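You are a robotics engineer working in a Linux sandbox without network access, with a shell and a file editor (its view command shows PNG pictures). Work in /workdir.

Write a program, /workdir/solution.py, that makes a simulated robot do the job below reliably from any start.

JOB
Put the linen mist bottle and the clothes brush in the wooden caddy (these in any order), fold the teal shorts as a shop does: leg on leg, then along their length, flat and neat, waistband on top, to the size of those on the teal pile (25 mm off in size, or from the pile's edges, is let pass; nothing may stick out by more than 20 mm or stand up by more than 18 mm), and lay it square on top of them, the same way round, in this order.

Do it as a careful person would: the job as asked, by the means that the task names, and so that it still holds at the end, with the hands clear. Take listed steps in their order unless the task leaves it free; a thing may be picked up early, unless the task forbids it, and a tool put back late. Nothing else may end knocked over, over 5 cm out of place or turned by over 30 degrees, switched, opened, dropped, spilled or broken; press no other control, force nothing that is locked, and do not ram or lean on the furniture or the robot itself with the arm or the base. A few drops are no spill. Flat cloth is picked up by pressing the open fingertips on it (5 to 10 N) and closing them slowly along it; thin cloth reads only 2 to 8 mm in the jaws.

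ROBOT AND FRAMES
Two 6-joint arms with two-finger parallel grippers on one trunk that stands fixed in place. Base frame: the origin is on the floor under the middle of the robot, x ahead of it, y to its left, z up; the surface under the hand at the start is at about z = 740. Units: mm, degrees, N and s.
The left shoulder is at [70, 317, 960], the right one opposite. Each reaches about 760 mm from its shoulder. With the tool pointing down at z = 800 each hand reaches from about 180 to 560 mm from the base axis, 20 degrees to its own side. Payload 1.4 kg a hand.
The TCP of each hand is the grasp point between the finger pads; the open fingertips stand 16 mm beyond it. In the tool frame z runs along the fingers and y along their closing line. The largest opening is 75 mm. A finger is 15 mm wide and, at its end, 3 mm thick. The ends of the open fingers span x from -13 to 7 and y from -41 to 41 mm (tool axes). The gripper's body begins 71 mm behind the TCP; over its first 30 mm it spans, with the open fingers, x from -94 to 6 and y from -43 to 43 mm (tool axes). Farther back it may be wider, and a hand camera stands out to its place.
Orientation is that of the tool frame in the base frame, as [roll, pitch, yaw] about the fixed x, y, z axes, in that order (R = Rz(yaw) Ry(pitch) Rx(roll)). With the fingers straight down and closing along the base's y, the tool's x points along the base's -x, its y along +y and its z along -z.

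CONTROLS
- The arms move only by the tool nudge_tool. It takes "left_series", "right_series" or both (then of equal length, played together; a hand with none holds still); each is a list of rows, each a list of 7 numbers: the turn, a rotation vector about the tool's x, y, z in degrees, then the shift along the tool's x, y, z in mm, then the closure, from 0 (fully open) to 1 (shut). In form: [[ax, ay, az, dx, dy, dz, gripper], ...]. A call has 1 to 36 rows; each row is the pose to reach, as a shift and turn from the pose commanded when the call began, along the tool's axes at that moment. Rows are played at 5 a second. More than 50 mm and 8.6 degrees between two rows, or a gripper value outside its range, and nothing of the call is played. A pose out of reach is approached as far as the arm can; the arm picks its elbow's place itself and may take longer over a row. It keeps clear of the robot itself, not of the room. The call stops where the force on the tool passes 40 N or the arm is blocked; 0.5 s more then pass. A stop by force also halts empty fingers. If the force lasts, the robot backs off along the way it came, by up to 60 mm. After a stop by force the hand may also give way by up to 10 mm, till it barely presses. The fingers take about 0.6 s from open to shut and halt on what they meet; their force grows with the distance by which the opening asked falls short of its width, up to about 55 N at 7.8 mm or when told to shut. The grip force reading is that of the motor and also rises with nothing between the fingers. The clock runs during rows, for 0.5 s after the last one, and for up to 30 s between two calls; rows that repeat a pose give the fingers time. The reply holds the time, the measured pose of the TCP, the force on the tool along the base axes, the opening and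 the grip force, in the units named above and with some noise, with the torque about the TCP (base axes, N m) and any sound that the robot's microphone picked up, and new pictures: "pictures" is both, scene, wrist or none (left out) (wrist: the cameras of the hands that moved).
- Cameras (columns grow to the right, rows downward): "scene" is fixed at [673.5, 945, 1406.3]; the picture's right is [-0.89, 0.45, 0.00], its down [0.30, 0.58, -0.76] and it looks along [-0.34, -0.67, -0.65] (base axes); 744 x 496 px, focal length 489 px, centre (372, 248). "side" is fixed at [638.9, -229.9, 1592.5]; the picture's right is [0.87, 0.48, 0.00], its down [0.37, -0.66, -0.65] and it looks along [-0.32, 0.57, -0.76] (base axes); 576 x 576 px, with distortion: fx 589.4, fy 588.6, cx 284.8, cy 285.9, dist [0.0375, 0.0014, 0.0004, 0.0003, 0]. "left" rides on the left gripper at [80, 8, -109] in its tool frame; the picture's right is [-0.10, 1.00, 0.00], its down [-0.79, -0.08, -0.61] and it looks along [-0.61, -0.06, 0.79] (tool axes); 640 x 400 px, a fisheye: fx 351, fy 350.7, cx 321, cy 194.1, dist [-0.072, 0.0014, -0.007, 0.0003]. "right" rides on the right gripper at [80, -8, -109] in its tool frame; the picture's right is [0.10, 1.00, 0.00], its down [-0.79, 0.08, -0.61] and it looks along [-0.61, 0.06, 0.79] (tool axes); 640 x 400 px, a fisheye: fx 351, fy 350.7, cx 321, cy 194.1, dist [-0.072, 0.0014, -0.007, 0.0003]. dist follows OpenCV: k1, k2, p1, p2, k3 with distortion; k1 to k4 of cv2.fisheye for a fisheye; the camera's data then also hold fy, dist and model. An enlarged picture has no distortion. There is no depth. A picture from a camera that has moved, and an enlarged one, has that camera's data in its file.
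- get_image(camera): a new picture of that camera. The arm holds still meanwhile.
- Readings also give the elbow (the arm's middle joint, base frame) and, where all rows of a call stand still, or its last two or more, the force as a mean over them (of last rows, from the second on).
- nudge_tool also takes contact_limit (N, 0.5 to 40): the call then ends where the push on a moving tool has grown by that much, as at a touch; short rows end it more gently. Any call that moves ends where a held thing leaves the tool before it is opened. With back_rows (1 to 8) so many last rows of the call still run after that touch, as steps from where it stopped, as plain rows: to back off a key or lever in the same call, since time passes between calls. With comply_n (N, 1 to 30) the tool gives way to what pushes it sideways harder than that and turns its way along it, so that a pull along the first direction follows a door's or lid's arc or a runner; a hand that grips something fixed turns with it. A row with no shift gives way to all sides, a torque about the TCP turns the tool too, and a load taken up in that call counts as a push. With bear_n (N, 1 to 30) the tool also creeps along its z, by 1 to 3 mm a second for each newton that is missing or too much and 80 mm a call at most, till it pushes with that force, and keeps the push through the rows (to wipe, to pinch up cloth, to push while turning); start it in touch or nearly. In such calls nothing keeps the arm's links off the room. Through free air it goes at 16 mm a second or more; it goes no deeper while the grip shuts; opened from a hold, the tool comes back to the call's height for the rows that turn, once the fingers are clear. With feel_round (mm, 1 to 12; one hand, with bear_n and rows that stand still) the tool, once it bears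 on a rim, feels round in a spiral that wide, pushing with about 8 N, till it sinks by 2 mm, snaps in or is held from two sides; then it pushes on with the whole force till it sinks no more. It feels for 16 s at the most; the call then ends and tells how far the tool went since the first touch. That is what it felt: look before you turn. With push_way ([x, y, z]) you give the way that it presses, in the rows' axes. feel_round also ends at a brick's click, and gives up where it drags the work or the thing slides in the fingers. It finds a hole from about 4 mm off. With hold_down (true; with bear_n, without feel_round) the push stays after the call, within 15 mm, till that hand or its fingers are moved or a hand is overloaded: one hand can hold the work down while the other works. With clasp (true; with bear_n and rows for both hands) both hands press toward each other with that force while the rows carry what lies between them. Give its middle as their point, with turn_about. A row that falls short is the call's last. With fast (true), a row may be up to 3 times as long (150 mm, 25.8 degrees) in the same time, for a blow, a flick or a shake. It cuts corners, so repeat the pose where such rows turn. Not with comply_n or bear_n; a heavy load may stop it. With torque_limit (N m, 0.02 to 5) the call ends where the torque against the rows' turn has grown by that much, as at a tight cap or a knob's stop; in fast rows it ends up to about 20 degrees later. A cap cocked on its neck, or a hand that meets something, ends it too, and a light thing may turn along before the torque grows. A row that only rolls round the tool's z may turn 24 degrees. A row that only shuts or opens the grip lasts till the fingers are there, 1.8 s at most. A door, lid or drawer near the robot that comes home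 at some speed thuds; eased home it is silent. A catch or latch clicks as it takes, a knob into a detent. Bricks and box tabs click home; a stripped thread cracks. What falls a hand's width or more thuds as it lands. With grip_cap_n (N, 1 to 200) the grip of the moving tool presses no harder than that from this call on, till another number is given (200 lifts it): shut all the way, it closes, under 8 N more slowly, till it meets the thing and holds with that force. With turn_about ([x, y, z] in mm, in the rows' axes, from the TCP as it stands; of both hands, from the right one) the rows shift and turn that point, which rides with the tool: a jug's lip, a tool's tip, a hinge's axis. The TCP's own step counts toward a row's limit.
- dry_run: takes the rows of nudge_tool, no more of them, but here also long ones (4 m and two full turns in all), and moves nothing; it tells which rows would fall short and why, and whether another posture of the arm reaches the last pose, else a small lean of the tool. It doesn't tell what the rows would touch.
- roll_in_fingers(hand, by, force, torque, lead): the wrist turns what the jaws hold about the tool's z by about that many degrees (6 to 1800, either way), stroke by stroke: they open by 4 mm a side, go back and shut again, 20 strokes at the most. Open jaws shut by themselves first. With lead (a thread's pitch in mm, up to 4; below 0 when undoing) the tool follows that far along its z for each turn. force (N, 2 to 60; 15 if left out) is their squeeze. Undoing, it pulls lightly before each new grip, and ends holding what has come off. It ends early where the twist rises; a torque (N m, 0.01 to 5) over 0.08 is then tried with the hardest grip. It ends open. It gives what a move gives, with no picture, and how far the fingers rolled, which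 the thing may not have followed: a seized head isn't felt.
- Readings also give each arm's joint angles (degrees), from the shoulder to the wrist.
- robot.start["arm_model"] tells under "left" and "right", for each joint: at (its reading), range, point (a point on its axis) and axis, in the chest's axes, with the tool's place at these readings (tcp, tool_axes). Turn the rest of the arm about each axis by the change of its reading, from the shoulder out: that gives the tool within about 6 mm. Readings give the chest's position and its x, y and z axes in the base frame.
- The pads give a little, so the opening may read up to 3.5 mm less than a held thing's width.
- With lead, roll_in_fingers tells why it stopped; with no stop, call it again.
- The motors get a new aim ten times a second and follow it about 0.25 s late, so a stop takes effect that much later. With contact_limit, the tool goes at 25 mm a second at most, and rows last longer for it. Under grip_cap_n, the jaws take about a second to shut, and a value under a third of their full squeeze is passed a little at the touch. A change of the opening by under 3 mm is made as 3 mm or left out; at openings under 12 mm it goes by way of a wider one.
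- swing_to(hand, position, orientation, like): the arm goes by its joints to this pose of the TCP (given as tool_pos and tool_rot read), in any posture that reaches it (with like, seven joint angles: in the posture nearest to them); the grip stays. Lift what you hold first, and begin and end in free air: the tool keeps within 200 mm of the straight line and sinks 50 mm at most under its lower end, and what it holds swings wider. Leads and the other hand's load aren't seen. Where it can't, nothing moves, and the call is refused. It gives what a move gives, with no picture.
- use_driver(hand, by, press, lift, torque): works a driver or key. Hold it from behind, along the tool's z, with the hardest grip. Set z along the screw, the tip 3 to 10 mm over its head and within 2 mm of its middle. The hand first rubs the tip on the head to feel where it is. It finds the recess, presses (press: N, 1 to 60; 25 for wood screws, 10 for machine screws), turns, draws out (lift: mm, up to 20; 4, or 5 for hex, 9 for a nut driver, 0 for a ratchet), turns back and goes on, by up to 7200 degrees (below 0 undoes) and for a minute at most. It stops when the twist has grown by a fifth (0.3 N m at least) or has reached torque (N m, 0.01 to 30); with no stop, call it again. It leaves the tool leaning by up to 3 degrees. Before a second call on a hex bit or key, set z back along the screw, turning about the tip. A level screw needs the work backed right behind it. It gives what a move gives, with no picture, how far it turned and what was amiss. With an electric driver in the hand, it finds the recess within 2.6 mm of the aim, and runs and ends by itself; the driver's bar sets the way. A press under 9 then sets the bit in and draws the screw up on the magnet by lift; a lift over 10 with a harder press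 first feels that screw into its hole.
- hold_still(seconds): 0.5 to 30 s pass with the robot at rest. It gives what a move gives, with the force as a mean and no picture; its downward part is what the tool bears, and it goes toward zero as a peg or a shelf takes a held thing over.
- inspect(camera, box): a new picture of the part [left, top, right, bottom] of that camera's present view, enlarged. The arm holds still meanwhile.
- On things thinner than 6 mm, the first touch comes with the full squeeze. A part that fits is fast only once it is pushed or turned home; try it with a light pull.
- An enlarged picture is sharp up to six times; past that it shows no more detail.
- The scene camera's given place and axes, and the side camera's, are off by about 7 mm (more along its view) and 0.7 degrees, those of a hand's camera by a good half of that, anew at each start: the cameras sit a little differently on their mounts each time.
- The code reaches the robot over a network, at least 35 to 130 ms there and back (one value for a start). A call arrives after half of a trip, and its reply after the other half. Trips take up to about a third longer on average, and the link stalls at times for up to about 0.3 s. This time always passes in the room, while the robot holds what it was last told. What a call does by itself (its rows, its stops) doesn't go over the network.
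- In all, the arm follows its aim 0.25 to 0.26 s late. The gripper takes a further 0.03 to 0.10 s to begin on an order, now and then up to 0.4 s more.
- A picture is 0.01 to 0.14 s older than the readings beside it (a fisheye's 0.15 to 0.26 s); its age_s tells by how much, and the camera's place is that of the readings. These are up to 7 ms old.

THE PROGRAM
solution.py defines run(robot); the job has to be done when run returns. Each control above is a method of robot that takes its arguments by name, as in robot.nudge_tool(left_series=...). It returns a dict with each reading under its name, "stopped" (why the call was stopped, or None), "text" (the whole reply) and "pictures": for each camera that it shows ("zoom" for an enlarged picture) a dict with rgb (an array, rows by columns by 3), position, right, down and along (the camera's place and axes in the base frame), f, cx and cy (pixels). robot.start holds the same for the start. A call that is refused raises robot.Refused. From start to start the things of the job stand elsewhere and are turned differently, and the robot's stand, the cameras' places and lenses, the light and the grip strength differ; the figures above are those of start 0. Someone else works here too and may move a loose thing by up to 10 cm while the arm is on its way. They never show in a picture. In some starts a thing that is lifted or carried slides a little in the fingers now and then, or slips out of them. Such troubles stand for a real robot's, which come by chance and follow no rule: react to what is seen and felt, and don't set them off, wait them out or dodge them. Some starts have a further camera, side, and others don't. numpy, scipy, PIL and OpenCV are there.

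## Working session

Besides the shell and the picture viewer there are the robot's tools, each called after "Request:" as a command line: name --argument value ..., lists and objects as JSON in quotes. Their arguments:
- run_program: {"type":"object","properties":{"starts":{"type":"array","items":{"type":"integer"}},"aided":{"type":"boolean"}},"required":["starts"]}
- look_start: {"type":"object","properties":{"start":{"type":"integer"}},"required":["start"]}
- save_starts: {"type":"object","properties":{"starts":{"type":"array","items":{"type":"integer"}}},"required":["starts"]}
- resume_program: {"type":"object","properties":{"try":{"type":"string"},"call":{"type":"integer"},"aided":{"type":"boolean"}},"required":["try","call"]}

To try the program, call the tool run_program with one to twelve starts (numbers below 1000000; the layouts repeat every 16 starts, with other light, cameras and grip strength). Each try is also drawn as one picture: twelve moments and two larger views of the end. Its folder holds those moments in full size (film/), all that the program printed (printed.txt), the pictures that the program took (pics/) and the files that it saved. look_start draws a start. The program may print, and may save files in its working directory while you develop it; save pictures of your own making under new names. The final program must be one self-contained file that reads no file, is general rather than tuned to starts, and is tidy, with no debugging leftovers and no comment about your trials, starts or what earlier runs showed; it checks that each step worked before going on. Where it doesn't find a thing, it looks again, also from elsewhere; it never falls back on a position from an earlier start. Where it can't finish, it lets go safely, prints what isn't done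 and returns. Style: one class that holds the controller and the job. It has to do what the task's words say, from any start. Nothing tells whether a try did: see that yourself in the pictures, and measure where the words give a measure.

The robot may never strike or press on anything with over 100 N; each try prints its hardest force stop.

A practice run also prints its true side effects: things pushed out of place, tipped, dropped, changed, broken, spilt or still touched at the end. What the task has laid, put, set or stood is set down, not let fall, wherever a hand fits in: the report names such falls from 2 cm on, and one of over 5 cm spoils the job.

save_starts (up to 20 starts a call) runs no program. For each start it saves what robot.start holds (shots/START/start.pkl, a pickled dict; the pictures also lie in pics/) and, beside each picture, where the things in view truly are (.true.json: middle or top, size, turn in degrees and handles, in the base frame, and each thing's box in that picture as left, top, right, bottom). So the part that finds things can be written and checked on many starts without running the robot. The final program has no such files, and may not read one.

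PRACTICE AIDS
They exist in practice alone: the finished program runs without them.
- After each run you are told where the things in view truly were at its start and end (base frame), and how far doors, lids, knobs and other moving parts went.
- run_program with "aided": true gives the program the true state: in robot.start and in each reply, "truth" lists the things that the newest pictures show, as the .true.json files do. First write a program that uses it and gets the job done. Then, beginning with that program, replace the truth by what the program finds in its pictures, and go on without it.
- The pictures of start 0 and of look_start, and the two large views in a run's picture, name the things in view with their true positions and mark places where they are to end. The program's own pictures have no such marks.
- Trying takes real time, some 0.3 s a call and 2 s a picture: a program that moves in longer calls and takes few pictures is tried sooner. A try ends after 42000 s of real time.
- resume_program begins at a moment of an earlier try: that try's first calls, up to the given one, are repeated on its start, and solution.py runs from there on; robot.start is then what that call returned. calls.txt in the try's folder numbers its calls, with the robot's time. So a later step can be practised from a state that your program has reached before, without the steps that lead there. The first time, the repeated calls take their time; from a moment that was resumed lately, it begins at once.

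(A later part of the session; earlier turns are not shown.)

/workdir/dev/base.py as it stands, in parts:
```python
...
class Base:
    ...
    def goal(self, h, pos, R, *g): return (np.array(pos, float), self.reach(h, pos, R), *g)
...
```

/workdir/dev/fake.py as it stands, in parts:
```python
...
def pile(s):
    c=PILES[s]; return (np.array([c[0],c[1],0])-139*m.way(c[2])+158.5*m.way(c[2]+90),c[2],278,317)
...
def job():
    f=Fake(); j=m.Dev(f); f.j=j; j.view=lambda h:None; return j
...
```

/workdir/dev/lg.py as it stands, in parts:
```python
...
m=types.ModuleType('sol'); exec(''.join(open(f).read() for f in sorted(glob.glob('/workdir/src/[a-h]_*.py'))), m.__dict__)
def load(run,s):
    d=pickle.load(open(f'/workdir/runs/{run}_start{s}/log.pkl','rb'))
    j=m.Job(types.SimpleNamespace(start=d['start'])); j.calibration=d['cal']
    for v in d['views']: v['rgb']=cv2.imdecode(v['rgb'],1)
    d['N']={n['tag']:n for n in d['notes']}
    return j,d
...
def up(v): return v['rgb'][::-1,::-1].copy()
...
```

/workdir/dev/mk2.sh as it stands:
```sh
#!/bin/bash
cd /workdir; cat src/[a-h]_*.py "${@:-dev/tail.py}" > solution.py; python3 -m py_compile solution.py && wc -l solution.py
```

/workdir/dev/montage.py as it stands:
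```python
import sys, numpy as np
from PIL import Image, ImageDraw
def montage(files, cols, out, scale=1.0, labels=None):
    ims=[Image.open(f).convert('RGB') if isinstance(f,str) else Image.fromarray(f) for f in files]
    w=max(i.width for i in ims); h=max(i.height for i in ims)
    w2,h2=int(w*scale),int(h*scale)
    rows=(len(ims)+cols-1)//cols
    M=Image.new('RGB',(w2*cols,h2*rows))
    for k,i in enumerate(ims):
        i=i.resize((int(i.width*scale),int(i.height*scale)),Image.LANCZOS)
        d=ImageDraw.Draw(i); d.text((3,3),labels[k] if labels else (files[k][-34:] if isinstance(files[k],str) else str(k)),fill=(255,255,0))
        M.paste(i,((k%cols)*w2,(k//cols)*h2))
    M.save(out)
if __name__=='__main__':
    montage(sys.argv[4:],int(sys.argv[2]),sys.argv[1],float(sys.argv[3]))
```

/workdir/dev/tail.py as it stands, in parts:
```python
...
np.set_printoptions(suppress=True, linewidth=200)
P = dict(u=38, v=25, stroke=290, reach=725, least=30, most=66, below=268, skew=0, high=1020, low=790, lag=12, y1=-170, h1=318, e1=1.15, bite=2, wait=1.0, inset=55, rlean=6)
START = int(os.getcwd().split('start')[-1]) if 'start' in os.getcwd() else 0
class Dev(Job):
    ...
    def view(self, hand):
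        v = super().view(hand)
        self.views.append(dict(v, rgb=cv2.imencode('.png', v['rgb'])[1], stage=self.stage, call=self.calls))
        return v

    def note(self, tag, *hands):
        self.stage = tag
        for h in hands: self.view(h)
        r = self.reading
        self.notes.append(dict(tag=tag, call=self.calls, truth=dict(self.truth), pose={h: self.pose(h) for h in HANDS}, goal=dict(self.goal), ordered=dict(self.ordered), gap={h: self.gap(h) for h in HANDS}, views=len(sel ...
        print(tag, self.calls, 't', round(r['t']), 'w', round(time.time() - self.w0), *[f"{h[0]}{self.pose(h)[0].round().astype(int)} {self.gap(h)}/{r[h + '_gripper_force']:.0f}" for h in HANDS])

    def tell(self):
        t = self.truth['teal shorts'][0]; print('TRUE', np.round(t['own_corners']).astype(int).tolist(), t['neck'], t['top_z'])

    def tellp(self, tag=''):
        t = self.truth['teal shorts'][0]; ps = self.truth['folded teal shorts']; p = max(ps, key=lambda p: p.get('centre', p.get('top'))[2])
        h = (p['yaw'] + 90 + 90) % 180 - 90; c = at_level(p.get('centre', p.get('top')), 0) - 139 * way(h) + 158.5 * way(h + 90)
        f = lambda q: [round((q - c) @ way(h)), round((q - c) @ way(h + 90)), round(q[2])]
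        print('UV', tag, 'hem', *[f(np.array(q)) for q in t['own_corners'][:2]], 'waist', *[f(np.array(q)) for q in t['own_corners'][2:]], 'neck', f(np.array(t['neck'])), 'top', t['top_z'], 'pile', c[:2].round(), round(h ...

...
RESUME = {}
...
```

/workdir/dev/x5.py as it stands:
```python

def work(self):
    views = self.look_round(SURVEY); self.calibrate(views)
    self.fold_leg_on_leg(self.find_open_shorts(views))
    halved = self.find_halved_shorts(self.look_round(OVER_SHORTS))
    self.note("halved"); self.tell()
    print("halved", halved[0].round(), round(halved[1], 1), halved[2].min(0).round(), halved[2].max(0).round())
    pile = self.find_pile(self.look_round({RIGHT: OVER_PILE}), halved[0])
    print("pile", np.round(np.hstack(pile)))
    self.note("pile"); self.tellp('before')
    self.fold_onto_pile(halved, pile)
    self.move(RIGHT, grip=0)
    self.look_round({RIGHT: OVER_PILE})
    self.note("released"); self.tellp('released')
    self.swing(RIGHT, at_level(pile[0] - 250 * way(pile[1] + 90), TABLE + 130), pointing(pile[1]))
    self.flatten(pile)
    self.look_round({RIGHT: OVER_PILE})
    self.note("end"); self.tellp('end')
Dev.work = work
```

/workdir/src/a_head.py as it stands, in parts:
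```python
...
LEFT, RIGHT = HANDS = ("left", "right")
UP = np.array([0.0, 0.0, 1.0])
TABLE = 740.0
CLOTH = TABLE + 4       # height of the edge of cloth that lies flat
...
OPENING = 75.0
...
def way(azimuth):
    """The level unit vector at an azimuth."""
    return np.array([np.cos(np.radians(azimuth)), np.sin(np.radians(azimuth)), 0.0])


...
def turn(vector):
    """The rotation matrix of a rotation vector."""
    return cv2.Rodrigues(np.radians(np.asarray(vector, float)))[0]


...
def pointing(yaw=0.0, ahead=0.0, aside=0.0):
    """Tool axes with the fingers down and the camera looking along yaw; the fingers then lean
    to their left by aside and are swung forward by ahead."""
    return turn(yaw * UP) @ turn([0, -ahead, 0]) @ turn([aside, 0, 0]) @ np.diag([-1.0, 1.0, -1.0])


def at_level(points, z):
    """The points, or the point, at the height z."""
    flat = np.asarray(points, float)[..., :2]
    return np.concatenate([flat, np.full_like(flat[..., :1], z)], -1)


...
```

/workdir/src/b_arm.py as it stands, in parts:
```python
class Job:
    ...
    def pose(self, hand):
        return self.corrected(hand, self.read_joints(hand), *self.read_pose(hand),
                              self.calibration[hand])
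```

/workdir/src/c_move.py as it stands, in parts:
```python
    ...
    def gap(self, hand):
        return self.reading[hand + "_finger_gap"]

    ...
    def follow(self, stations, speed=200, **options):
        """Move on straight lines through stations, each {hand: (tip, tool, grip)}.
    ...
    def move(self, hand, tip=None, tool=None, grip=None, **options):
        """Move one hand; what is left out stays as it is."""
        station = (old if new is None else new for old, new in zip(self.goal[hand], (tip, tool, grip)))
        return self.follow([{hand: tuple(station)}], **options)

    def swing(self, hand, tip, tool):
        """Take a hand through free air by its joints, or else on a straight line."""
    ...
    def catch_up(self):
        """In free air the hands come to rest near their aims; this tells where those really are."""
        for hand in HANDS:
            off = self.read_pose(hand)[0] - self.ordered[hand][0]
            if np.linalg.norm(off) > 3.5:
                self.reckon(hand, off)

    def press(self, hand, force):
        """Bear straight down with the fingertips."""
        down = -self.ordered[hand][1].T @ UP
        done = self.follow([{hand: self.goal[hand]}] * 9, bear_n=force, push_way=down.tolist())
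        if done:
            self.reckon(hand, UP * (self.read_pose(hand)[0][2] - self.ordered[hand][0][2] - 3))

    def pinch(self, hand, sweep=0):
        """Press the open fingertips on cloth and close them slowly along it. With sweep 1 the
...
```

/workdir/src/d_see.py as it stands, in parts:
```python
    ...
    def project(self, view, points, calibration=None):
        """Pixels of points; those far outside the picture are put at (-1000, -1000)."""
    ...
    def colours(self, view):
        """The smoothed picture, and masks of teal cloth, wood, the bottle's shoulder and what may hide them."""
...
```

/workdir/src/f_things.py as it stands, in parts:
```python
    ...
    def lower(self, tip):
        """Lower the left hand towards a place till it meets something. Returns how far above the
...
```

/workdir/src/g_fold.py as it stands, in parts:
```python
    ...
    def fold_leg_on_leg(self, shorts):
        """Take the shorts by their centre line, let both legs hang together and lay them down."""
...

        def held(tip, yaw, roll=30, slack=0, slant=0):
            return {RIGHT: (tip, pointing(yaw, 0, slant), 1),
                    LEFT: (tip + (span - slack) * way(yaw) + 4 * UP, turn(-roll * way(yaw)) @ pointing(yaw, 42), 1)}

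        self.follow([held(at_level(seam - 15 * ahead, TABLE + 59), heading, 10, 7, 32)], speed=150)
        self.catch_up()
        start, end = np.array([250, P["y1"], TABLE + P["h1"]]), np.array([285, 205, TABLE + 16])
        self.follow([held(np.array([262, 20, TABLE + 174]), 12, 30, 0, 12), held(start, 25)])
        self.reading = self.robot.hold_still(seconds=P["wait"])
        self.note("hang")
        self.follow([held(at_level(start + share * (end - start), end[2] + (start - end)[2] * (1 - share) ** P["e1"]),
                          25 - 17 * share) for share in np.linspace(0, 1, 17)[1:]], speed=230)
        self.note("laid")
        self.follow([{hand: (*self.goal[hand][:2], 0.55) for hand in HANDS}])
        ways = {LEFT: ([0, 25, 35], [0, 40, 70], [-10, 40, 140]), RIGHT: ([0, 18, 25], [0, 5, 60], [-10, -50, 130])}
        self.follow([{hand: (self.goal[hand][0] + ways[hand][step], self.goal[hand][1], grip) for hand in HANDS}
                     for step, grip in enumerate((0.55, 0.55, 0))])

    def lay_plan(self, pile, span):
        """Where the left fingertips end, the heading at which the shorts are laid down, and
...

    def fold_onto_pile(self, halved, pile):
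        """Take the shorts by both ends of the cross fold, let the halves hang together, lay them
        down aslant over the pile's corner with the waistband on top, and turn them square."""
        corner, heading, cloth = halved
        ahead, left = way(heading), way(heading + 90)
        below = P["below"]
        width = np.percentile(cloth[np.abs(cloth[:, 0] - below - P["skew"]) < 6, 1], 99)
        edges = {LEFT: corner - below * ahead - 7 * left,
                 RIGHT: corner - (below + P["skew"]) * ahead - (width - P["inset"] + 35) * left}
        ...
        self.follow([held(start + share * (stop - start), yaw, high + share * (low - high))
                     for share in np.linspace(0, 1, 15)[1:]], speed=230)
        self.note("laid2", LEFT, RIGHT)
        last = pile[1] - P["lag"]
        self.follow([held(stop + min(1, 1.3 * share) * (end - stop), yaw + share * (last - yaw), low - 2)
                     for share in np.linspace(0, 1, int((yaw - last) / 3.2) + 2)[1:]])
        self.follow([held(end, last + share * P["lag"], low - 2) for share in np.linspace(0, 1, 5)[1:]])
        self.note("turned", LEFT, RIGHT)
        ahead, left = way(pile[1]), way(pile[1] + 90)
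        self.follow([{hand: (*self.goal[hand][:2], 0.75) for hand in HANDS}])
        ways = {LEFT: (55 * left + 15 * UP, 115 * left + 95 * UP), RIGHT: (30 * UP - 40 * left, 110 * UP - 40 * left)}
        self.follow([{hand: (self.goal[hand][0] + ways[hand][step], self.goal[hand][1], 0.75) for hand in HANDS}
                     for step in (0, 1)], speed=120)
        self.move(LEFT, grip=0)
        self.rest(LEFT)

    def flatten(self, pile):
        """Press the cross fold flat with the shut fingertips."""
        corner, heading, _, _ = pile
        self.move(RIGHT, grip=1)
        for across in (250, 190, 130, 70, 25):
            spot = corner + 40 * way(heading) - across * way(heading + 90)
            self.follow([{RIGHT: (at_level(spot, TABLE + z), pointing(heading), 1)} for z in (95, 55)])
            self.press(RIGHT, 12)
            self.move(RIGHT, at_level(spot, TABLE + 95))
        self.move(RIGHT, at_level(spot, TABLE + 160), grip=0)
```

Request:
resume_program --try "045_start4" --call 90 --aided true

```text
start 4: the program ran to its end; ended at 134 s after 27 calls; force stops 0; side effects: shorts teal is still touched; picture: runs/047_start4/film.png
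truly, at the start (base frame, mm): linen mist bottle middle [400.0, 465.0, 799.0], turned -82.0 degrees; wooden caddy top [556.0, 512.0, 746.0], turned -114.0 degrees; clothes brush middle [377.0, 578.0, 754.0], turned 20.0 degrees; teal shorts middle [458.0, 100.0, 743.0], its own corners (two of the hem, then the upper outer ends) [[220.0, 417.0, 746.0], [220.0, -217.0, 746.0], [700.0, -98.0, 747.0], [699.0, 295.0, 751.0]], the middle of its top edge [700.0, 100.0, 742.0], 100% lying open; wooden caddy middle [556.0, 512.0, 757.0], turned -114.0 degrees
truly, at the end (base frame, mm): linen mist bottle middle [400.0, 465.0, 799.0], turned -82.0 degrees; wooden caddy top [556.0, 512.0, 746.0], turned -114.0 degrees; clothes brush middle [377.0, 578.0, 754.0], turned 20.0 degrees; teal shorts middle [495.0, 138.0, 748.0], its own corners (two of the hem, then the upper outer ends) [[279.0, -48.0, 742.0], [307.0, -53.0, 742.0], [736.0, 78.0, 759.0], [735.0, 109.0, 746.0]], the middle of its top edge [723.0, 274.0, 759.0], 49% lying open; wooden caddy middle [556.0, 512.0, 757.0], turned -114.0 degrees; folded teal shorts middle [560.0, -382.0, 764.0], turned -76.0 degrees; folded teal shorts middle [556.0, -387.0, 748.0], turned -78.0 degrees
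```

```bash
cd /workdir; ls runs | tail -3; cat runs/046*/log.txt runs/047*/log.txt | cut -c1-150
```

```text
045_start9
046_start2
047_start4
pressed 6 t 116 w 9 l[ 259  470 1002] 75.0/0 r[468   5 747] 69.8/0
w56 9 t 119 w 25 l[ 259  470 1002] 75.0/0 r[466   5 745] 55.9/0
[-6.6, -6.6, 9.4]
w44 12 t 121 w 47 l[ 259  470 1002] 75.0/0 r[465   4 745] 44.3/2
[7.1, -0.5, 8.1]
w32 15 t 123 w 75 l[ 259  470 1002] 75.0/0 r[465  11 744] 31.7/1
[8.0, -0.7, 8.7]
w22 18 t 125 w 100 l[ 259  470 1002] 75.0/0 r[466  23 744] 20.6/3
[6.6, 2.0, 7.1]
  STOP 19 w22 stopped in row 2 (right hand): the held thing left the tool;
w12 21 t 128 w 137 l[ 259  470 1002] 75.0/0 r[466  30 746] 10.6/4
[-1.7, -1.5, 2.5]
shut 24 t 130 w 158 l[ 259  470 1002] 75.0/0 r[466  30 746] 4.2/53
lift 27 t 133 w 182 l[ 259  470 1002] 75.0/0 r[463  53 803] 3.8/53
pressed 6 t 115 w 23 l[ 260  471 1001] 74.9/0 r[465   1 745] 69.9/0
w56 9 t 118 w 45 l[ 260  471 1001] 74.9/0 r[464   1 743] 56.2/1
[7.4, 0.8, 9.1]
w44 12 t 120 w 99 l[ 260  471 1001] 74.9/0 r[463   3 743] 44.5/0
[-5.6, -7.7, 7.5]
w32 15 t 123 w 154 l[ 260  471 1001] 74.9/0 r[462  17 743] 31.9/0
[5.1, 0.2, 7.3]
w22 18 t 126 w 212 l[ 260  471 1001] 74.9/0 r[462  23 743] 20.9/0
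[7.0, 1.3, 7.6]
w12 21 t 128 w 264 l[ 260  471 1001] 74.9/0 r[462  27 743] 12.2/0
[4.4, -0.1, 8.1]
shut 24 t 131 w 315 l[ 260  471 1001] 74.9/0 r[463  30 744] 4.2/58
lift 27 t 134 w 354 l[ 260  471 1001] 74.9/0 r[461  54 795] 3.8/58
```

```bash
cd /workdir/dev && cat > t13.py <<'E'
from lg import *
ims=[];lab=[]
for a in sys.argv[2:]:
    run,s=a.split('_'); j,d=load(run,s)
    for v in d['views']:
        ims.append(np.clip(up(v)*1.4,0,255).astype('u1')[130:310,190:450]); lab.append(f"{s} {v['stage']}")
montage(ims,int(sys.argv[1]),'m2.png',1.4,lab)
E
python3 t13.py 4 046_2 047_4
```

```text
(no output)
```

View /workdir/dev/m2.png

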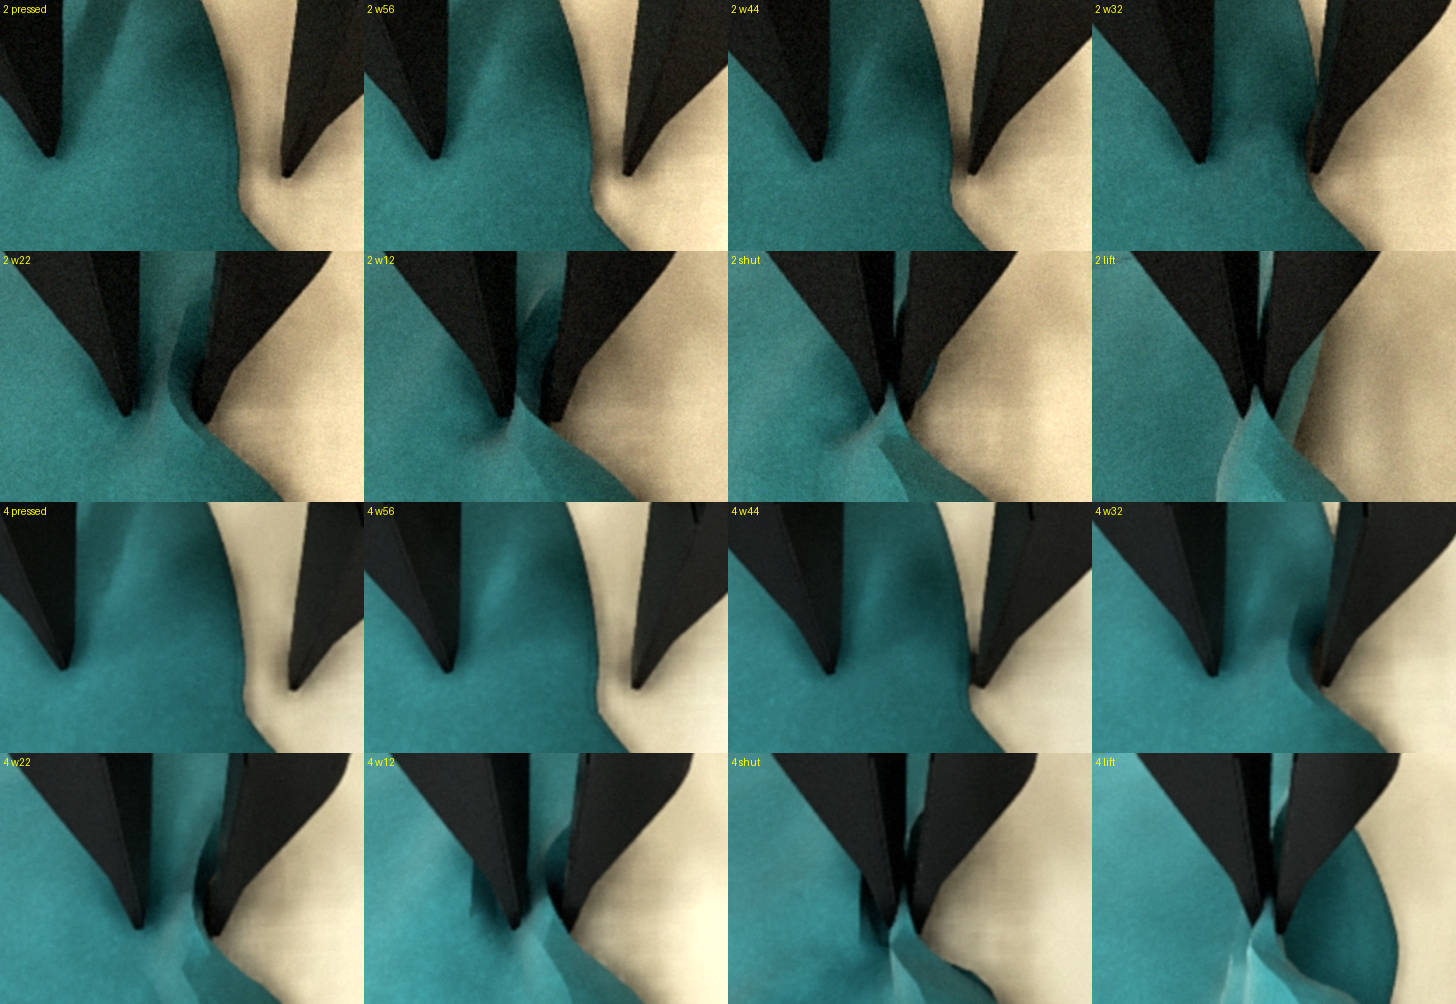

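```bash
cd /workdir/dev && python3 - <<'E'
from lg import *
ims=[];lab=[]
for r in range(3):
  for s in (r,r+3,r+6):
    j,d=load('044',s)
    for tag in ('l268','l400','l170'):
        n=d['N'][tag]; ims.append(np.clip(up(d['views'][n['views']-1])*1.4,0,255).astype('u1')[130:330,260:420]); lab.append(f"{s} {tag} {n['gap']['right']}")
montage(ims,9,'m2.png',1.05,lab)
E
```

```text
(no output)
```

View /workdir/dev/m2.png

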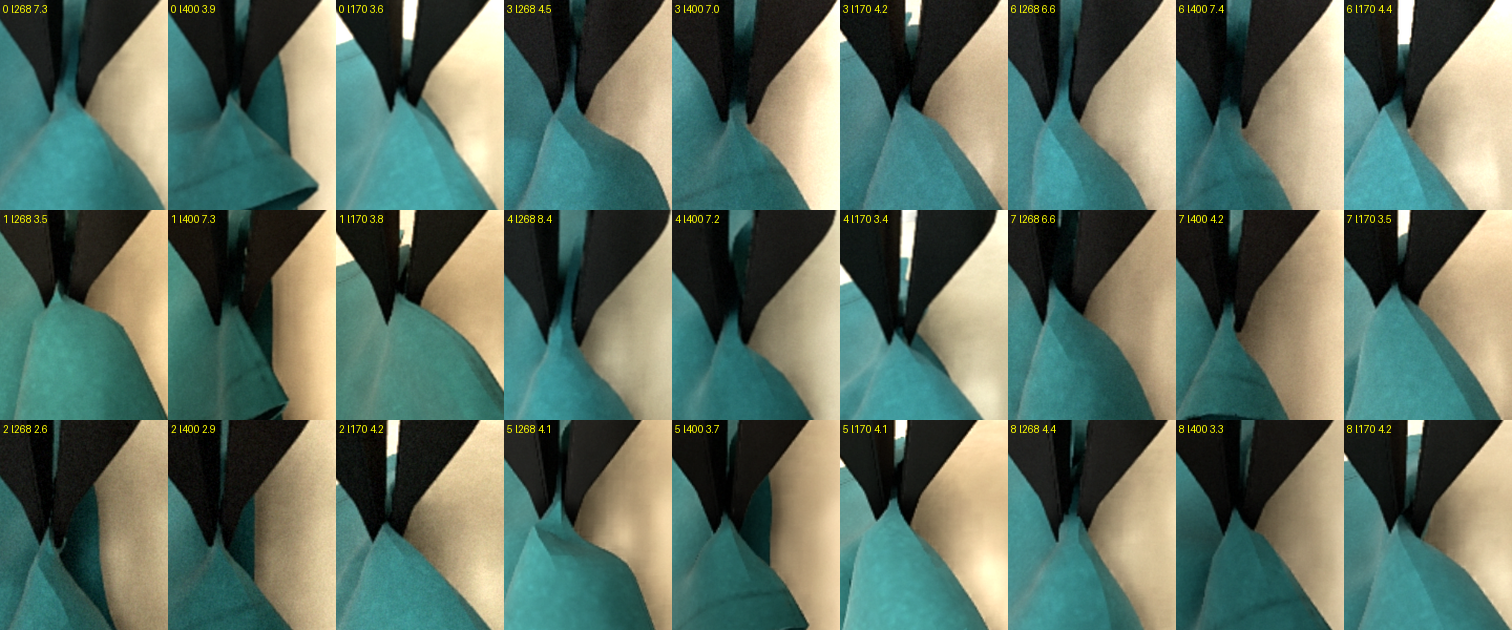

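```bash
cd /workdir
cd dev && python3 - <<'E'
from lg import *
ims=[];lab=[]
for s in (1,12):
    j,d=load('045',s)
    for tag in ('laid2','turned'):
        n=d['N'][tag]
        for k in (2,1): ims.append(np.clip(up(d['views'][n['views']-k])*1.2,0,255).astype('u1')); lab.append(f"{s} {tag}")
montage(ims,4,'m2.png',0.6,lab)
E
```

```text
(no output)
```

View /workdir/dev/m2.png

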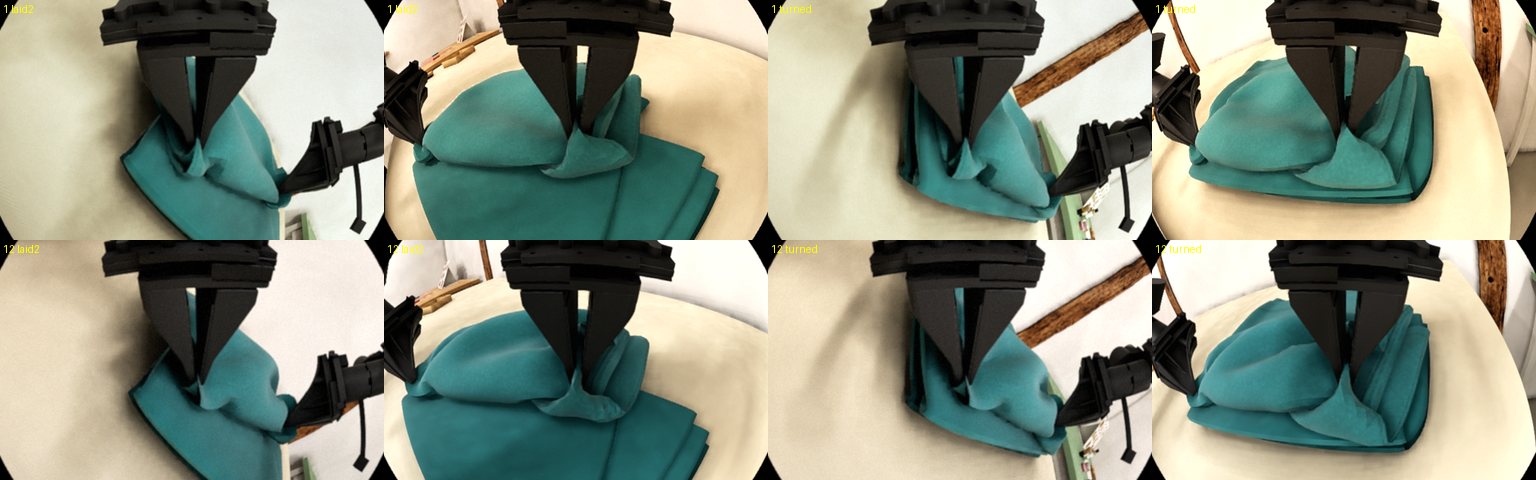

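```bash
cd /workdir/dev && python3 - <<'E'
from lg import *
def share(j,v,tip,head,a0,a1,b0,b1):
    A,B=np.meshgrid(np.linspace(a0,a1,12),np.linspace(b0,b1,12))
    G=m.at_level(tip,m.CLOTH)+A[...,None]*m.way(head)-B[...,None]*m.way(head+90)
    px=j.project(v,G); t,h=j.colours(v)['teal']
    T=cv2.remap(t.astype('u1'),px,None,0); H=cv2.remap(h.astype('u1'),px,None,0)
    return f"{T.mean():.2f}/{((T==0)&(H==0)).mean():.2f}"
for run,s,tags in [('044',s,('l268','l400')) for s in range(9)]+[('046',2,('lift',)),('047',4,('lift',))]:
    j,d=load(run,s)
    for tag in tags:
        n=d['N'][tag]; v=d['views'][n['views']-1]; tip=n['pose']['right'][0]
        print(run,s,tag,*[share(j,v,tip,3,*b) for b in((20,70,10,35),(30,80,15,35),(10,50,15,35),(10,50,20,45))],end=' | ')
    print()
E
```

```text
044 0 l268 0.00/0.76 0.00/0.74 0.01/0.98 0.00/1.00 | 044 0 l400 0.33/0.44 0.19/0.49 0.45/0.51 0.19/0.79 | 
044 1 l268 0.09/0.77 0.00/0.87 0.21/0.77 0.08/0.90 | 044 1 l400 0.10/0.54 0.01/0.57 0.06/0.75 0.00/0.96 | 
044 2 l268 0.16/0.61 0.01/0.69 0.06/0.78 0.00/0.96 | 044 2 l400 0.00/0.59 0.00/0.67 0.00/0.77 0.00/0.99 | 
044 3 l268 0.00/0.90 0.00/0.86 0.05/0.94 0.01/0.98 | 044 3 l400 0.00/0.72 0.00/0.66 0.00/0.98 0.00/1.00 | 
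044 4 l268 0.00/0.74 0.00/0.70 0.00/0.99 0.00/1.00 | 044 4 l400 0.00/0.61 0.00/0.56 0.00/0.94 0.00/0.99 | 
044 5 l268 0.00/0.83 0.00/0.90 0.00/0.99 0.00/1.00 | 044 5 l400 0.13/0.57 0.00/0.69 0.00/0.69 0.00/0.93 | 
044 6 l268 0.00/0.82 0.00/0.77 0.00/1.00 0.00/1.00 | 044 6 l400 0.00/0.73 0.00/0.65 0.00/0.98 0.00/1.00 | 
044 7 l268 0.00/0.76 0.00/0.83 0.02/0.97 0.00/1.00 | 044 7 l400 0.00/0.74 0.00/0.84 0.00/0.97 0.00/1.00 | 
044 8 l268 0.00/0.79 0.00/0.73 0.00/0.99 0.00/1.00 | 044 8 l400 0.00/0.66 0.00/0.71 0.01/0.86 0.00/1.00 | 
046 2 lift 0.00/0.69 0.00/0.79 0.00/0.92 0.00/1.00 | 
047 4 lift 0.99/0.00 0.97/0.03 1.00/0.00 0.82/0.13 | 
```

```bash
cd /workdir && python3 - <<'E'
s=open('src/g_fold.py').read()
# ---- fold 1: tilt and grazing
old=s[s.index("        def held(tip, yaw, roll=30, slack=0, slant=0):"):s.index('        self.note("laid")')]
new='''        def held(tip, yaw, roll=30, slack=0, slant=0, droop=-4):
            level = np.sqrt((span - slack) ** 2 - droop ** 2)
            return {RIGHT: (tip, pointing(yaw, 0, slant), 1),
                    LEFT: (tip + level * way(yaw) - droop * UP, turn(-roll * way(yaw)) @ pointing(yaw, 42), 1)}

        self.follow([held(at_level(seam - 15 * ahead, TABLE + 59), heading, 10, 7, 32)], speed=150)
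        self.catch_up()
        start, end = np.array([250, P["y1"], TABLE + P["h1"]]), np.array([285, 205, TABLE + 16])
        self.follow([held(np.array([262, 20, TABLE + 174]), 12, 30, 0, 12), held(start, P["yaw1"], droop=P["droop"])])
        self.reading = self.robot.hold_still(seconds=P["wait"])
        self.note("hang"); self.peek()
        self.follow([held(at_level(start + share * (end - start), z), P["yaw1"] + (8 - P["yaw1"]) * share,
                          droop=(P["droop"] + 4) * (z - end[2]) / (start - end)[2] - 4)
                     for share in np.linspace(0, 1, 17)[1:]
                     for z in [np.interp(share, [0, P["s1"], 1], [start[2], start[2] - P["d1"], end[2]])]], speed=230)
'''
s=s.replace(old,new)
s=s.replace('''        self.note("laid")
''','''        self.note("laid"); self.peek()
''')
old=s[s.index("    def fold_onto_pile("):s.index('        ahead, left = way(pile[1]), way(pile[1] + 90)')]
new='''    def shows_teal(self, view, points):
        """The share of these points that a view shows as teal."""
        teal = self.colours(view)["teal"][0].astype(np.uint8)
        return cv2.remap(teal, self.project(view, points), None, cv2.INTER_NEAREST).mean()

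    def take_outer_edges(self, edge, heading):
        """With the right hand, sweep the loose edges of both legs against a finger that pins them."""
        ahead, left = way(heading), way(heading + 90)
        for lean in P["rlean"] + np.array([0, -2, 1, -3]):
            tool, tip = pointing(heading, 0, lean), edge + (P["inset"] - P["opening"] / 2) * left
            self.move(RIGHT, at_level(tip, TABLE + 25), tool, 1 - P["opening"] / OPENING)
            self.pinch(RIGHT, 1)
            down = self.goal[RIGHT][0]
            self.move(RIGHT, down + 65 * UP + 30 * left, speed=120)
            # A leg that has not come along still lies on the table beside the fingers.
            beside = at_level(down, CLOTH) + np.moveaxis(np.mgrid[20:70:4, -5:20:2], 0, -1) @ [ahead, left]
            share = self.shows_teal(self.view(RIGHT), beside)
            self.note("edge"); print("   share", lean, round(share, 2))
            if self.gap(RIGHT) > 3 and share < 0.3:
                return down
            self.move(RIGHT, at_level(edge + 20 * left, TABLE + 14), speed=120)
            self.move(RIGHT, grip=0.6)
            self.move(RIGHT, at_level(edge - 20 * left, TABLE + 60))
        raise RuntimeError("the outer edges of the shorts could not be picked up")

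    def fold_onto_pile(self, halved, pile):
        """Take the shorts by both ends of the cross fold, let the halves hang together, lay them
        down aslant over the pile's corner with the waistband on top, and turn them square."""
        corner, heading, cloth = halved
        ahead, left = way(heading), way(heading + 90)
        below = P["below"]
        width = np.percentile(cloth[np.abs(cloth[:, 0] - below - P["skew"]) < 6, 1], 99)
        fold, edge = corner - below * ahead - 7 * left, corner - (below + P["skew"]) * ahead - width * left
        self.swing(RIGHT, at_level(edge, TABLE + 80), pointing(heading))
        self.swing(LEFT, at_level(fold, TABLE + 80), pointing(heading, 0, -10))
        self.move(LEFT, at_level(fold, TABLE + 25), grip=0.33)
        self.pinch(LEFT, -1)
        tip = self.pose(LEFT)[0]
        span = np.linalg.norm((tip - self.take_outer_edges(edge, heading))[:2])

        def held(tip, yaw, z, lean=50, taut=P["taut"]):
            tip = at_level(tip, z)
            return {LEFT: (tip, pointing(yaw, 0, -lean), 1),
                    RIGHT: (tip - (span + taut) * way(yaw + 90), pointing(yaw, P["rpitch"], 17), 1)}

        self.follow([held(tip, heading, TABLE + 80, 35, 0)], speed=150)
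        self.catch_up()
        end, yaw, stop = self.lay_plan(pile, span + P["taut"])
        start, high, low = stop + P["stroke"] * way(yaw), P["high"], P["low"]
        print("plan", end.round(), round(pile[1], 1), round(yaw), stop.round(), "span", round(span), "width", round(width))
        self.follow([held(tip + 70 * ahead - 60 * left, heading, TABLE + 240), held(start, yaw, high)])
        self.reading = self.robot.hold_still(seconds=P["wait"])
        self.note("hang2", RIGHT); self.tellp("hang2")
        self.follow([held(start + share * (stop - start), yaw, np.interp(share, [0, P["s2"], 1], [high, high - P["d2"], low]))
                     for share in np.linspace(0, 1, 15)[1:]], speed=230)
        self.note("laid2", RIGHT); self.tellp("laid2")
        last = pile[1] + P["swings"][0]
        self.follow([held(stop + min(1, 1.3 * share) * (end - stop), yaw + share * (last - yaw), low - 2)
                     for share in np.linspace(0, 1, int((yaw - last) / 3.2) + 2)[1:]])
        self.note("swung", RIGHT); self.tellp("swung")
        for last, new in zip(P["swings"], P["swings"][1:]):
            self.follow([held(end, pile[1] + yaw, low - 2) for yaw in np.linspace(last, new, abs(new - last) // 4 + 2)[1:]])
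            self.note("turned", RIGHT); self.tellp("turned")
'''
s=s.replace(old,new)
old=s[s.index("        for across in (250, 190"):s.index("        self.move(RIGHT, at_level(spot, TABLE + 160), grip=0)")]
new='''        for across in (265, 225, 185, 145, 105, 65, 25):
            spot = corner + P["pu"] * way(heading) - across * way(heading + 90)
            self.follow([{RIGHT: (at_level(spot, TABLE + z), pointing(heading), 1)} for z in (95, 55)])
            self.press(RIGHT, 12)
            self.move(RIGHT, at_level(spot, TABLE + 95))
'''
s=s.replace(old,new)
open('src/g_fold.py','w').write(s)
s=open('dev/tail.py').read()
s=s.replace("inset=55, rlean=6)","inset=45, opening=60, rlean=3,\n         yaw1=21, droop=62, s1=0.3, d1=45, s2=0.45, d2=60, taut=12, rpitch=10, swings=(-18, 14, -10, 6, 0), pu=20)")
s=s.replace("below=268","below=258").replace("high=1020","high=1005").replace("u=38","u=42")
s=s.replace("    def tell(self):","    def peek(self):\n        self.robot.get_image(camera='scene'); self.tell()\n\n    def tell(self):")
open('dev/tail.py','w').write(s)
s=open('dev/x5.py').read()
s=s.replace("def work(self):\n","def work(self):\n    P.update(VAR.get(START, {}))\n")
open('dev/x5.py','w').write(s)
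open('dev/var.py','w').write('''
VAR = {1: {}, 2: dict(rlean=1), 4: dict(rlean=3, rpitch=25), 5: dict(rlean=1, s1=0.35, d1=30), 9: dict(s1=0.35, d1=30, rpitch=25), 12: dict(rlean=1, droop=40),
       7: dict(droop=40, inset=38, opening=52), 0: dict(rlean=2)}
''')
E
dev/mk2.sh dev/tail.py dev/var.py dev/x5.py; cd dev; python3 - <<'E'
from fake import *
j=job(); A=np.array; j.peek=lambda:None; j.tellp=lambda t:None; j.shows_teal=lambda *a:0; j.robot.hold_still=lambda seconds:j.reading; j.gap=lambda h: max(4,j.reading[h+'_finger_gap'])
j.fold_leg_on_leg((0,A([216,100,0.]),A([404,100,0.]),A([690,100,0.]),0))
n=[n for n in j.notes if n['tag']=='hang'][0]; print(n['pose']['left'][1][:,2].round(2), n['goal']['left'][1][:,2].round(2),n['goal']['left'][0])
cloth=A([[a,b] for a in range(0,480,2) for b in range(0,274,2)])
for s in (0,3): j.fold_onto_pile((A([717,279,0.]),3,cloth),pile(s))
E
```

```text
1038 solution.py
crotch 7 t 10 w 0 l[425 100 756] 4/0 r[293  38 846] 74.9/0
seam 10 t 13 w 0 l[454 100 826] 4/0 r[293 102 766] 4/0
waist 16 t 23 w 0 l[669 100 766] 4/0 r[293 102 766] 4/0
hang 18 t 27 w 0 l[634 -22 999] 4/0 r[ 250 -170 1058] 4/0
laid 19 t 30 w 1 l[697 263 763] 4/0 r[285 205 756] 4/0
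[ 0.78 -0.12 -0.61] [ 0.76 -0.11 -0.64] [634.03191417 -22.58395984 996.        ]
edge 32 t 49 w 1 l[461 240 765] 4/0 r[470  65 830] 4/0
   share 3 0
plan [ 484. -263.    0.] -10 56 [ 437. -332.    0.] span 205 width 270
hang2 34 t 55 w 1 l[ 599  -92 1008] 4/0 r[ 779 -213 1008] 4/0
laid2 35 t 58 w 2 l[ 437 -332  793] 4/0 r[ 616 -454  793] 4/0
swung 36 t 64 w 2 l[ 483 -263  791] 4/0 r[ 382 -454  791] 4/0
turned 37 t 66 w 2 l[ 483 -263  791] 4/0 r[ 499 -479  791] 4/0
turned 38 t 68 w 3 l[ 483 -263  791] 4/0 r[ 409 -467  791] 4/0
turned 39 t 70 w 3 l[ 483 -263  791] 4/0 r[ 468 -479  791] 4/0
turned 40 t 71 w 3 l[ 484 -263  791] 4/0 r[ 446 -477  791] 4/0
edge 55 t 92 w 3 l[461 240 765] 4/0 r[470  65 830] 4/0
   share 3 0
plan [ 468. -307.    0.] 7 73 [ 465. -319.    0.] span 205 width 270
hang2 57 t 98 w 3 l[ 550  -41 1008] 4/0 r[ 757 -105 1008] 4/0
laid2 58 t 101 w 4 l[ 465 -319  793] 4/0 r[ 672 -382  793] 4/0
swung 59 t 107 w 4 l[ 468 -307  791] 4/0 r[ 427 -521  791] 4/0
turned 60 t 110 w 5 l[ 468 -307  791] 4/0 r[ 546 -510  791] 4/0
turned 61 t 112 w 5 l[ 468 -307  791] 4/0 r[ 457 -524  791] 4/0
turned 62 t 113 w 5 l[ 468 -307  791] 4/0 r[ 517 -519  791] 4/0
turned 63 t 114 w 5 l[ 468 -307  791] 4/0 r[ 495 -523  791] 4/0
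```

```bash
cd /workdir && sed -i 's/0: dict(rlean=2)/0: dict(rlean=2, most=82)/' dev/var.py && dev/mk2.sh dev/tail.py dev/var.py dev/x5.py
```

```text
1038 solution.py
```

Request:
run_program --starts '[0,1,2,4,5,7,9,12]' --aided true

```text
start 0: the program ran to its end; ended at 176 s after 138 calls; force stops 0; side effects: shorts teal is still touched; picture: runs/048_start0/film.png
truly, at the start (base frame, mm): linen mist bottle middle [353.0, 447.0, 799.0], turned -89.0 degrees; wooden caddy top [592.0, 499.0, 746.0], turned -76.0 degrees; clothes brush middle [378.0, 565.0, 754.0], turned -31.0 degrees; teal shorts middle [458.0, 100.0, 743.0], its own corners (two of the hem, then the upper outer ends) [[220.0, 417.0, 746.0], [220.0, -217.0, 746.0], [700.0, -98.0, 747.0], [699.0, 295.0, 751.0]], the middle of its top edge [700.0, 100.0, 742.0], 100% lying open
truly, at the end (base frame, mm): linen mist bottle middle [353.0, 447.0, 799.0], turned -89.0 degrees; wooden caddy top [592.0, 499.0, 746.0], turned -76.0 degrees; clothes brush middle [378.0, 565.0, 754.0], turned -31.0 degrees; teal shorts middle [488.0, 134.0, 747.0], its own corners (two of the hem, then the upper outer ends) [[254.0, -19.0, 741.0], [331.0, -42.0, 744.0], [730.0, 79.0, 749.0], [710.0, 118.0, 741.0]], the middle of its top edge [714.0, 274.0, 746.0], 49% lying open; wooden caddy middle [592.0, 499.0, 757.0], turned -76.0 degrees; folded teal shorts middle [556.0, -411.0, 764.0], turned -100.0 degrees; folded teal shorts middle [550.0, -414.0, 748.0], turned -102.0 degrees
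CRASH

start 1: the program ran to its end; ended at 221 s after 175 calls; force stops 0; side effects: none; picture: runs/048_start1/film.png
truly, at the start (base frame, mm): linen mist bottle middle [310.0, 467.0, 799.0], turned -114.0 degrees; wooden caddy top [531.0, 526.0, 746.0], turned -54.0 degrees; clothes brush middle [329.0, 539.0, 754.0], turned -16.0 degrees; teal shorts middle [458.0, 100.0, 743.0], its own corners (two of the hem, then the upper outer ends) [[220.0, 417.0, 746.0], [220.0, -217.0, 746.0], [700.0, -98.0, 747.0], [699.0, 295.0, 751.0]], the middle of its top edge [700.0, 100.0, 742.0], 100% lying open; wooden caddy middle [531.0, 526.0, 757.0], turned -54.0 degrees
truly, at the end (base frame, mm): linen mist bottle middle [310.0, 467.0, 799.0], turned -114.0 degrees; wooden caddy top [531.0, 526.0, 746.0], turned -54.0 degrees; clothes brush middle [329.0, 539.0, 754.0], turned -16.0 degrees; teal shorts middle [455.0, -318.0, 774.0], its own corners (two of the hem, then the upper outer ends) [[611.0, -162.0, 751.0], [495.0, -562.0, 774.0], [593.0, -435.0, 779.0], [583.0, -144.0, 744.0]], the middle of its top edge [559.0, -243.0, 792.0], 41% lying open; folded teal shorts middle [463.0, -418.0, 764.0], turned -80.0 degrees; folded teal shorts middle [460.0, -425.0, 748.0], turned -83.0 degrees; wooden caddy middle [531.0, 526.0, 757.0], turned -54.0 degrees

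start 2: the program ran to its end; ended at 172 s after 138 calls; force stops 0; side effects: shorts teal is still touched; picture: runs/048_start2/film.png
truly, at the start (base frame, mm): linen mist bottle middle [288.0, 453.0, 799.0], turned -79.0 degrees; wooden caddy top [581.0, 505.0, 746.0], turned -92.0 degrees; clothes brush middle [392.0, 534.0, 754.0], turned 22.0 degrees; teal shorts middle [458.0, 100.0, 743.0], its own corners (two of the hem, then the upper outer ends) [[220.0, 417.0, 746.0], [220.0, -217.0, 746.0], [700.0, -98.0, 747.0], [699.0, 295.0, 751.0]], the middle of its top edge [700.0, 100.0, 742.0], 100% lying open; wooden caddy middle [581.0, 505.0, 757.0], turned -92.0 degrees
truly, at the end (base frame, mm): linen mist bottle middle [288.0, 453.0, 799.0], turned -79.0 degrees; wooden caddy top [581.0, 505.0, 746.0], turned -92.0 degrees; clothes brush middle [392.0, 534.0, 754.0], turned 22.0 degrees; teal shorts middle [486.0, 135.0, 746.0], its own corners (two of the hem, then the upper outer ends) [[247.0, -28.0, 746.0], [312.0, -52.0, 742.0], [729.0, 82.0, 760.0], [721.0, 98.0, 746.0]], the middle of its top edge [711.0, 278.0, 759.0], 50% lying open; wooden caddy middle [581.0, 505.0, 757.0], turned -92.0 degrees; folded teal shorts middle [405.0, -412.0, 764.0], turned -84.0 degrees; folded teal shorts middle [399.0, -423.0, 748.0], turned -87.0 degrees
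CRASH

start 4: the program ran to its end; ended at 184 s after 138 calls; force stops 0; side effects: shorts teal is still touched; picture: runs/048_start4/film.png
truly, at the start (base frame, mm): linen mist bottle middle [400.0, 465.0, 799.0], turned -82.0 degrees; wooden caddy top [556.0, 512.0, 746.0], turned -114.0 degrees; clothes brush middle [377.0, 578.0, 754.0], turned 20.0 degrees; teal shorts middle [458.0, 100.0, 743.0], its own corners (two of the hem, then the upper outer ends) [[220.0, 417.0, 746.0], [220.0, -217.0, 746.0], [700.0, -98.0, 747.0], [699.0, 295.0, 751.0]], the middle of its top edge [700.0, 100.0, 742.0], 100% lying open; wooden caddy middle [556.0, 512.0, 757.0], turned -114.0 degrees
truly, at the end (base frame, mm): linen mist bottle middle [400.0, 465.0, 799.0], turned -82.0 degrees; wooden caddy top [556.0, 512.0, 746.0], turned -114.0 degrees; clothes brush middle [377.0, 578.0, 754.0], turned 20.0 degrees; teal shorts middle [485.0, 135.0, 747.0], its own corners (two of the hem, then the upper outer ends) [[260.0, -22.0, 741.0], [313.0, -48.0, 742.0], [724.0, 85.0, 745.0], [691.0, 137.0, 741.0]], the middle of its top edge [707.0, 278.0, 747.0], 48% lying open; wooden caddy middle [556.0, 512.0, 757.0], turned -114.0 degrees; folded teal shorts middle [560.0, -382.0, 764.0], turned -76.0 degrees; folded teal shorts middle [556.0, -387.0, 748.0], turned -78.0 degrees
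CRASH

start 5: the program ran to its end; ended at 180 s after 138 calls; force stops 0; side effects: shorts teal is still touched; picture: runs/048_start5/film.png
truly, at the start (base frame, mm): linen mist bottle middle [456.0, 432.0, 799.0], turned -91.0 degrees; wooden caddy top [592.0, 512.0, 746.0], turned -68.0 degrees; clothes brush middle [263.0, 469.0, 754.0], turned -16.0 degrees; teal shorts middle [458.0, 100.0, 743.0], its own corners (two of the hem, then the upper outer ends) [[220.0, 417.0, 746.0], [220.0, -217.0, 746.0], [700.0, -98.0, 747.0], [699.0, 295.0, 751.0]], the middle of its top edge [700.0, 100.0, 742.0], 100% lying open; wooden caddy middle [592.0, 512.0, 757.0], turned -68.0 degrees
truly, at the end (base frame, mm): linen mist bottle middle [456.0, 432.0, 799.0], turned -91.0 degrees; wooden caddy top [592.0, 512.0, 746.0], turned -68.0 degrees; clothes brush middle [263.0, 469.0, 754.0], turned -16.0 degrees; teal shorts middle [475.0, 166.0, 746.0], its own corners (two of the hem, then the upper outer ends) [[221.0, 21.0, 743.0], [279.0, 1.0, 742.0], [710.0, 96.0, 762.0], [704.0, 111.0, 745.0]], the middle of its top edge [710.0, 292.0, 750.0], 49% lying open; wooden caddy middle [592.0, 512.0, 757.0], turned -68.0 degrees; folded teal shorts middle [497.0, -414.0, 764.0], turned -99.0 degrees; folded teal shorts middle [492.0, -417.0, 748.0], turned -102.0 degrees
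CRASH

start 7: the program ran to its end; ended at 269 s after 205 calls; force stops 0; side effects: none; picture: runs/048_start7/film.png
truly, at the start (base frame, mm): linen mist bottle middle [301.0, 455.0, 799.0], turned -109.0 degrees; wooden caddy top [526.0, 516.0, 746.0], turned -63.0 degrees; clothes brush middle [266.0, 544.0, 754.0], turned -46.0 degrees; teal shorts middle [458.0, 100.0, 743.0], its own corners (two of the hem, then the upper outer ends) [[220.0, 417.0, 746.0], [220.0, -217.0, 746.0], [700.0, -98.0, 747.0], [699.0, 295.0, 751.0]], the middle of its top edge [700.0, 100.0, 742.0], 100% lying open; wooden caddy middle [526.0, 516.0, 757.0], turned -63.0 degrees
truly, at the end (base frame, mm): linen mist bottle middle [301.0, 455.0, 799.0], turned -109.0 degrees; wooden caddy top [526.0, 516.0, 746.0], turned -63.0 degrees; clothes brush middle [266.0, 544.0, 754.0], turned -46.0 degrees; teal shorts middle [399.0, -391.0, 783.0], its own corners (two of the hem, then the upper outer ends) [[413.0, -556.0, 782.0], [339.0, -553.0, 752.0], [528.0, -504.0, 793.0], [519.0, -491.0, 774.0]], the middle of its top edge [593.0, -324.0, 773.0], 32% lying open; folded teal shorts middle [429.0, -401.0, 764.0], turned -99.0 degrees; folded teal shorts middle [423.0, -404.0, 748.0], turned -102.0 degrees; wooden caddy middle [526.0, 516.0, 757.0], turned -63.0 degrees

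start 9: the program ran to its end; ended at 186 s after 138 calls; force stops 0; side effects: shorts teal is still touched; picture: runs/048_start9/film.png
truly, at the start (base frame, mm): linen mist bottle middle [380.0, 464.0, 799.0], turned -88.0 degrees; wooden caddy top [541.0, 495.0, 746.0], turned -97.0 degrees; clothes brush middle [281.0, 529.0, 754.0], turned -15.0 degrees; teal shorts middle [458.0, 100.0, 743.0], its own corners (two of the hem, then the upper outer ends) [[220.0, 417.0, 746.0], [220.0, -217.0, 746.0], [700.0, -98.0, 747.0], [699.0, 295.0, 751.0]], the middle of its top edge [700.0, 100.0, 742.0], 100% lying open; wooden caddy middle [541.0, 495.0, 757.0], turned -97.0 degrees
truly, at the end (base frame, mm): linen mist bottle middle [380.0, 464.0, 799.0], turned -88.0 degrees; wooden caddy top [541.0, 495.0, 746.0], turned -97.0 degrees; clothes brush middle [281.0, 529.0, 754.0], turned -15.0 degrees; teal shorts middle [468.0, 155.0, 746.0], its own corners (two of the hem, then the upper outer ends) [[221.0, 8.0, 746.0], [288.0, -16.0, 742.0], [698.0, 83.0, 760.0], [697.0, 100.0, 746.0]], the middle of its top edge [701.0, 279.0, 757.0], 49% lying open; wooden caddy middle [541.0, 495.0, 757.0], turned -97.0 degrees; folded teal shorts middle [457.0, -409.0, 764.0], turned -78.0 degrees; folded teal shorts middle [455.0, -415.0, 748.0], turned -81.0 degrees
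CRASH

start 12: the program ran to its end; ended at 231 s after 175 calls; force stops 0; side effects: none; picture: runs/048_start12/film.png
truly, at the start (base frame, mm): linen mist bottle middle [367.0, 458.0, 799.0], turned -115.0 degrees; wooden caddy top [535.0, 533.0, 746.0], turned -56.0 degrees; clothes brush middle [363.0, 571.0, 754.0], turned -24.0 degrees; teal shorts middle [458.0, 100.0, 743.0], its own corners (two of the hem, then the upper outer ends) [[220.0, 417.0, 746.0], [220.0, -217.0, 746.0], [700.0, -98.0, 747.0], [699.0, 295.0, 751.0]], the middle of its top edge [700.0, 100.0, 742.0], 100% lying open; wooden caddy middle [535.0, 533.0, 757.0], turned -56.0 degrees
truly, at the end (base frame, mm): linen mist bottle middle [367.0, 458.0, 799.0], turned -115.0 degrees; wooden caddy top [535.0, 533.0, 746.0], turned -56.0 degrees; clothes brush middle [363.0, 571.0, 754.0], turned -24.0 degrees; teal shorts middle [500.0, -383.0, 783.0], its own corners (two of the hem, then the upper outer ends) [[568.0, -533.0, 783.0], [514.0, -551.0, 764.0], [647.0, -461.0, 791.0], [634.0, -447.0, 774.0]], the middle of its top edge [657.0, -270.0, 783.0], 29% lying open; folded teal shorts middle [528.0, -382.0, 764.0], turned -83.0 degrees; folded teal shorts middle [523.0, -391.0, 748.0], turned -86.0 degrees; wooden caddy middle [535.0, 533.0, 757.0], turned -56.0 degrees
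```

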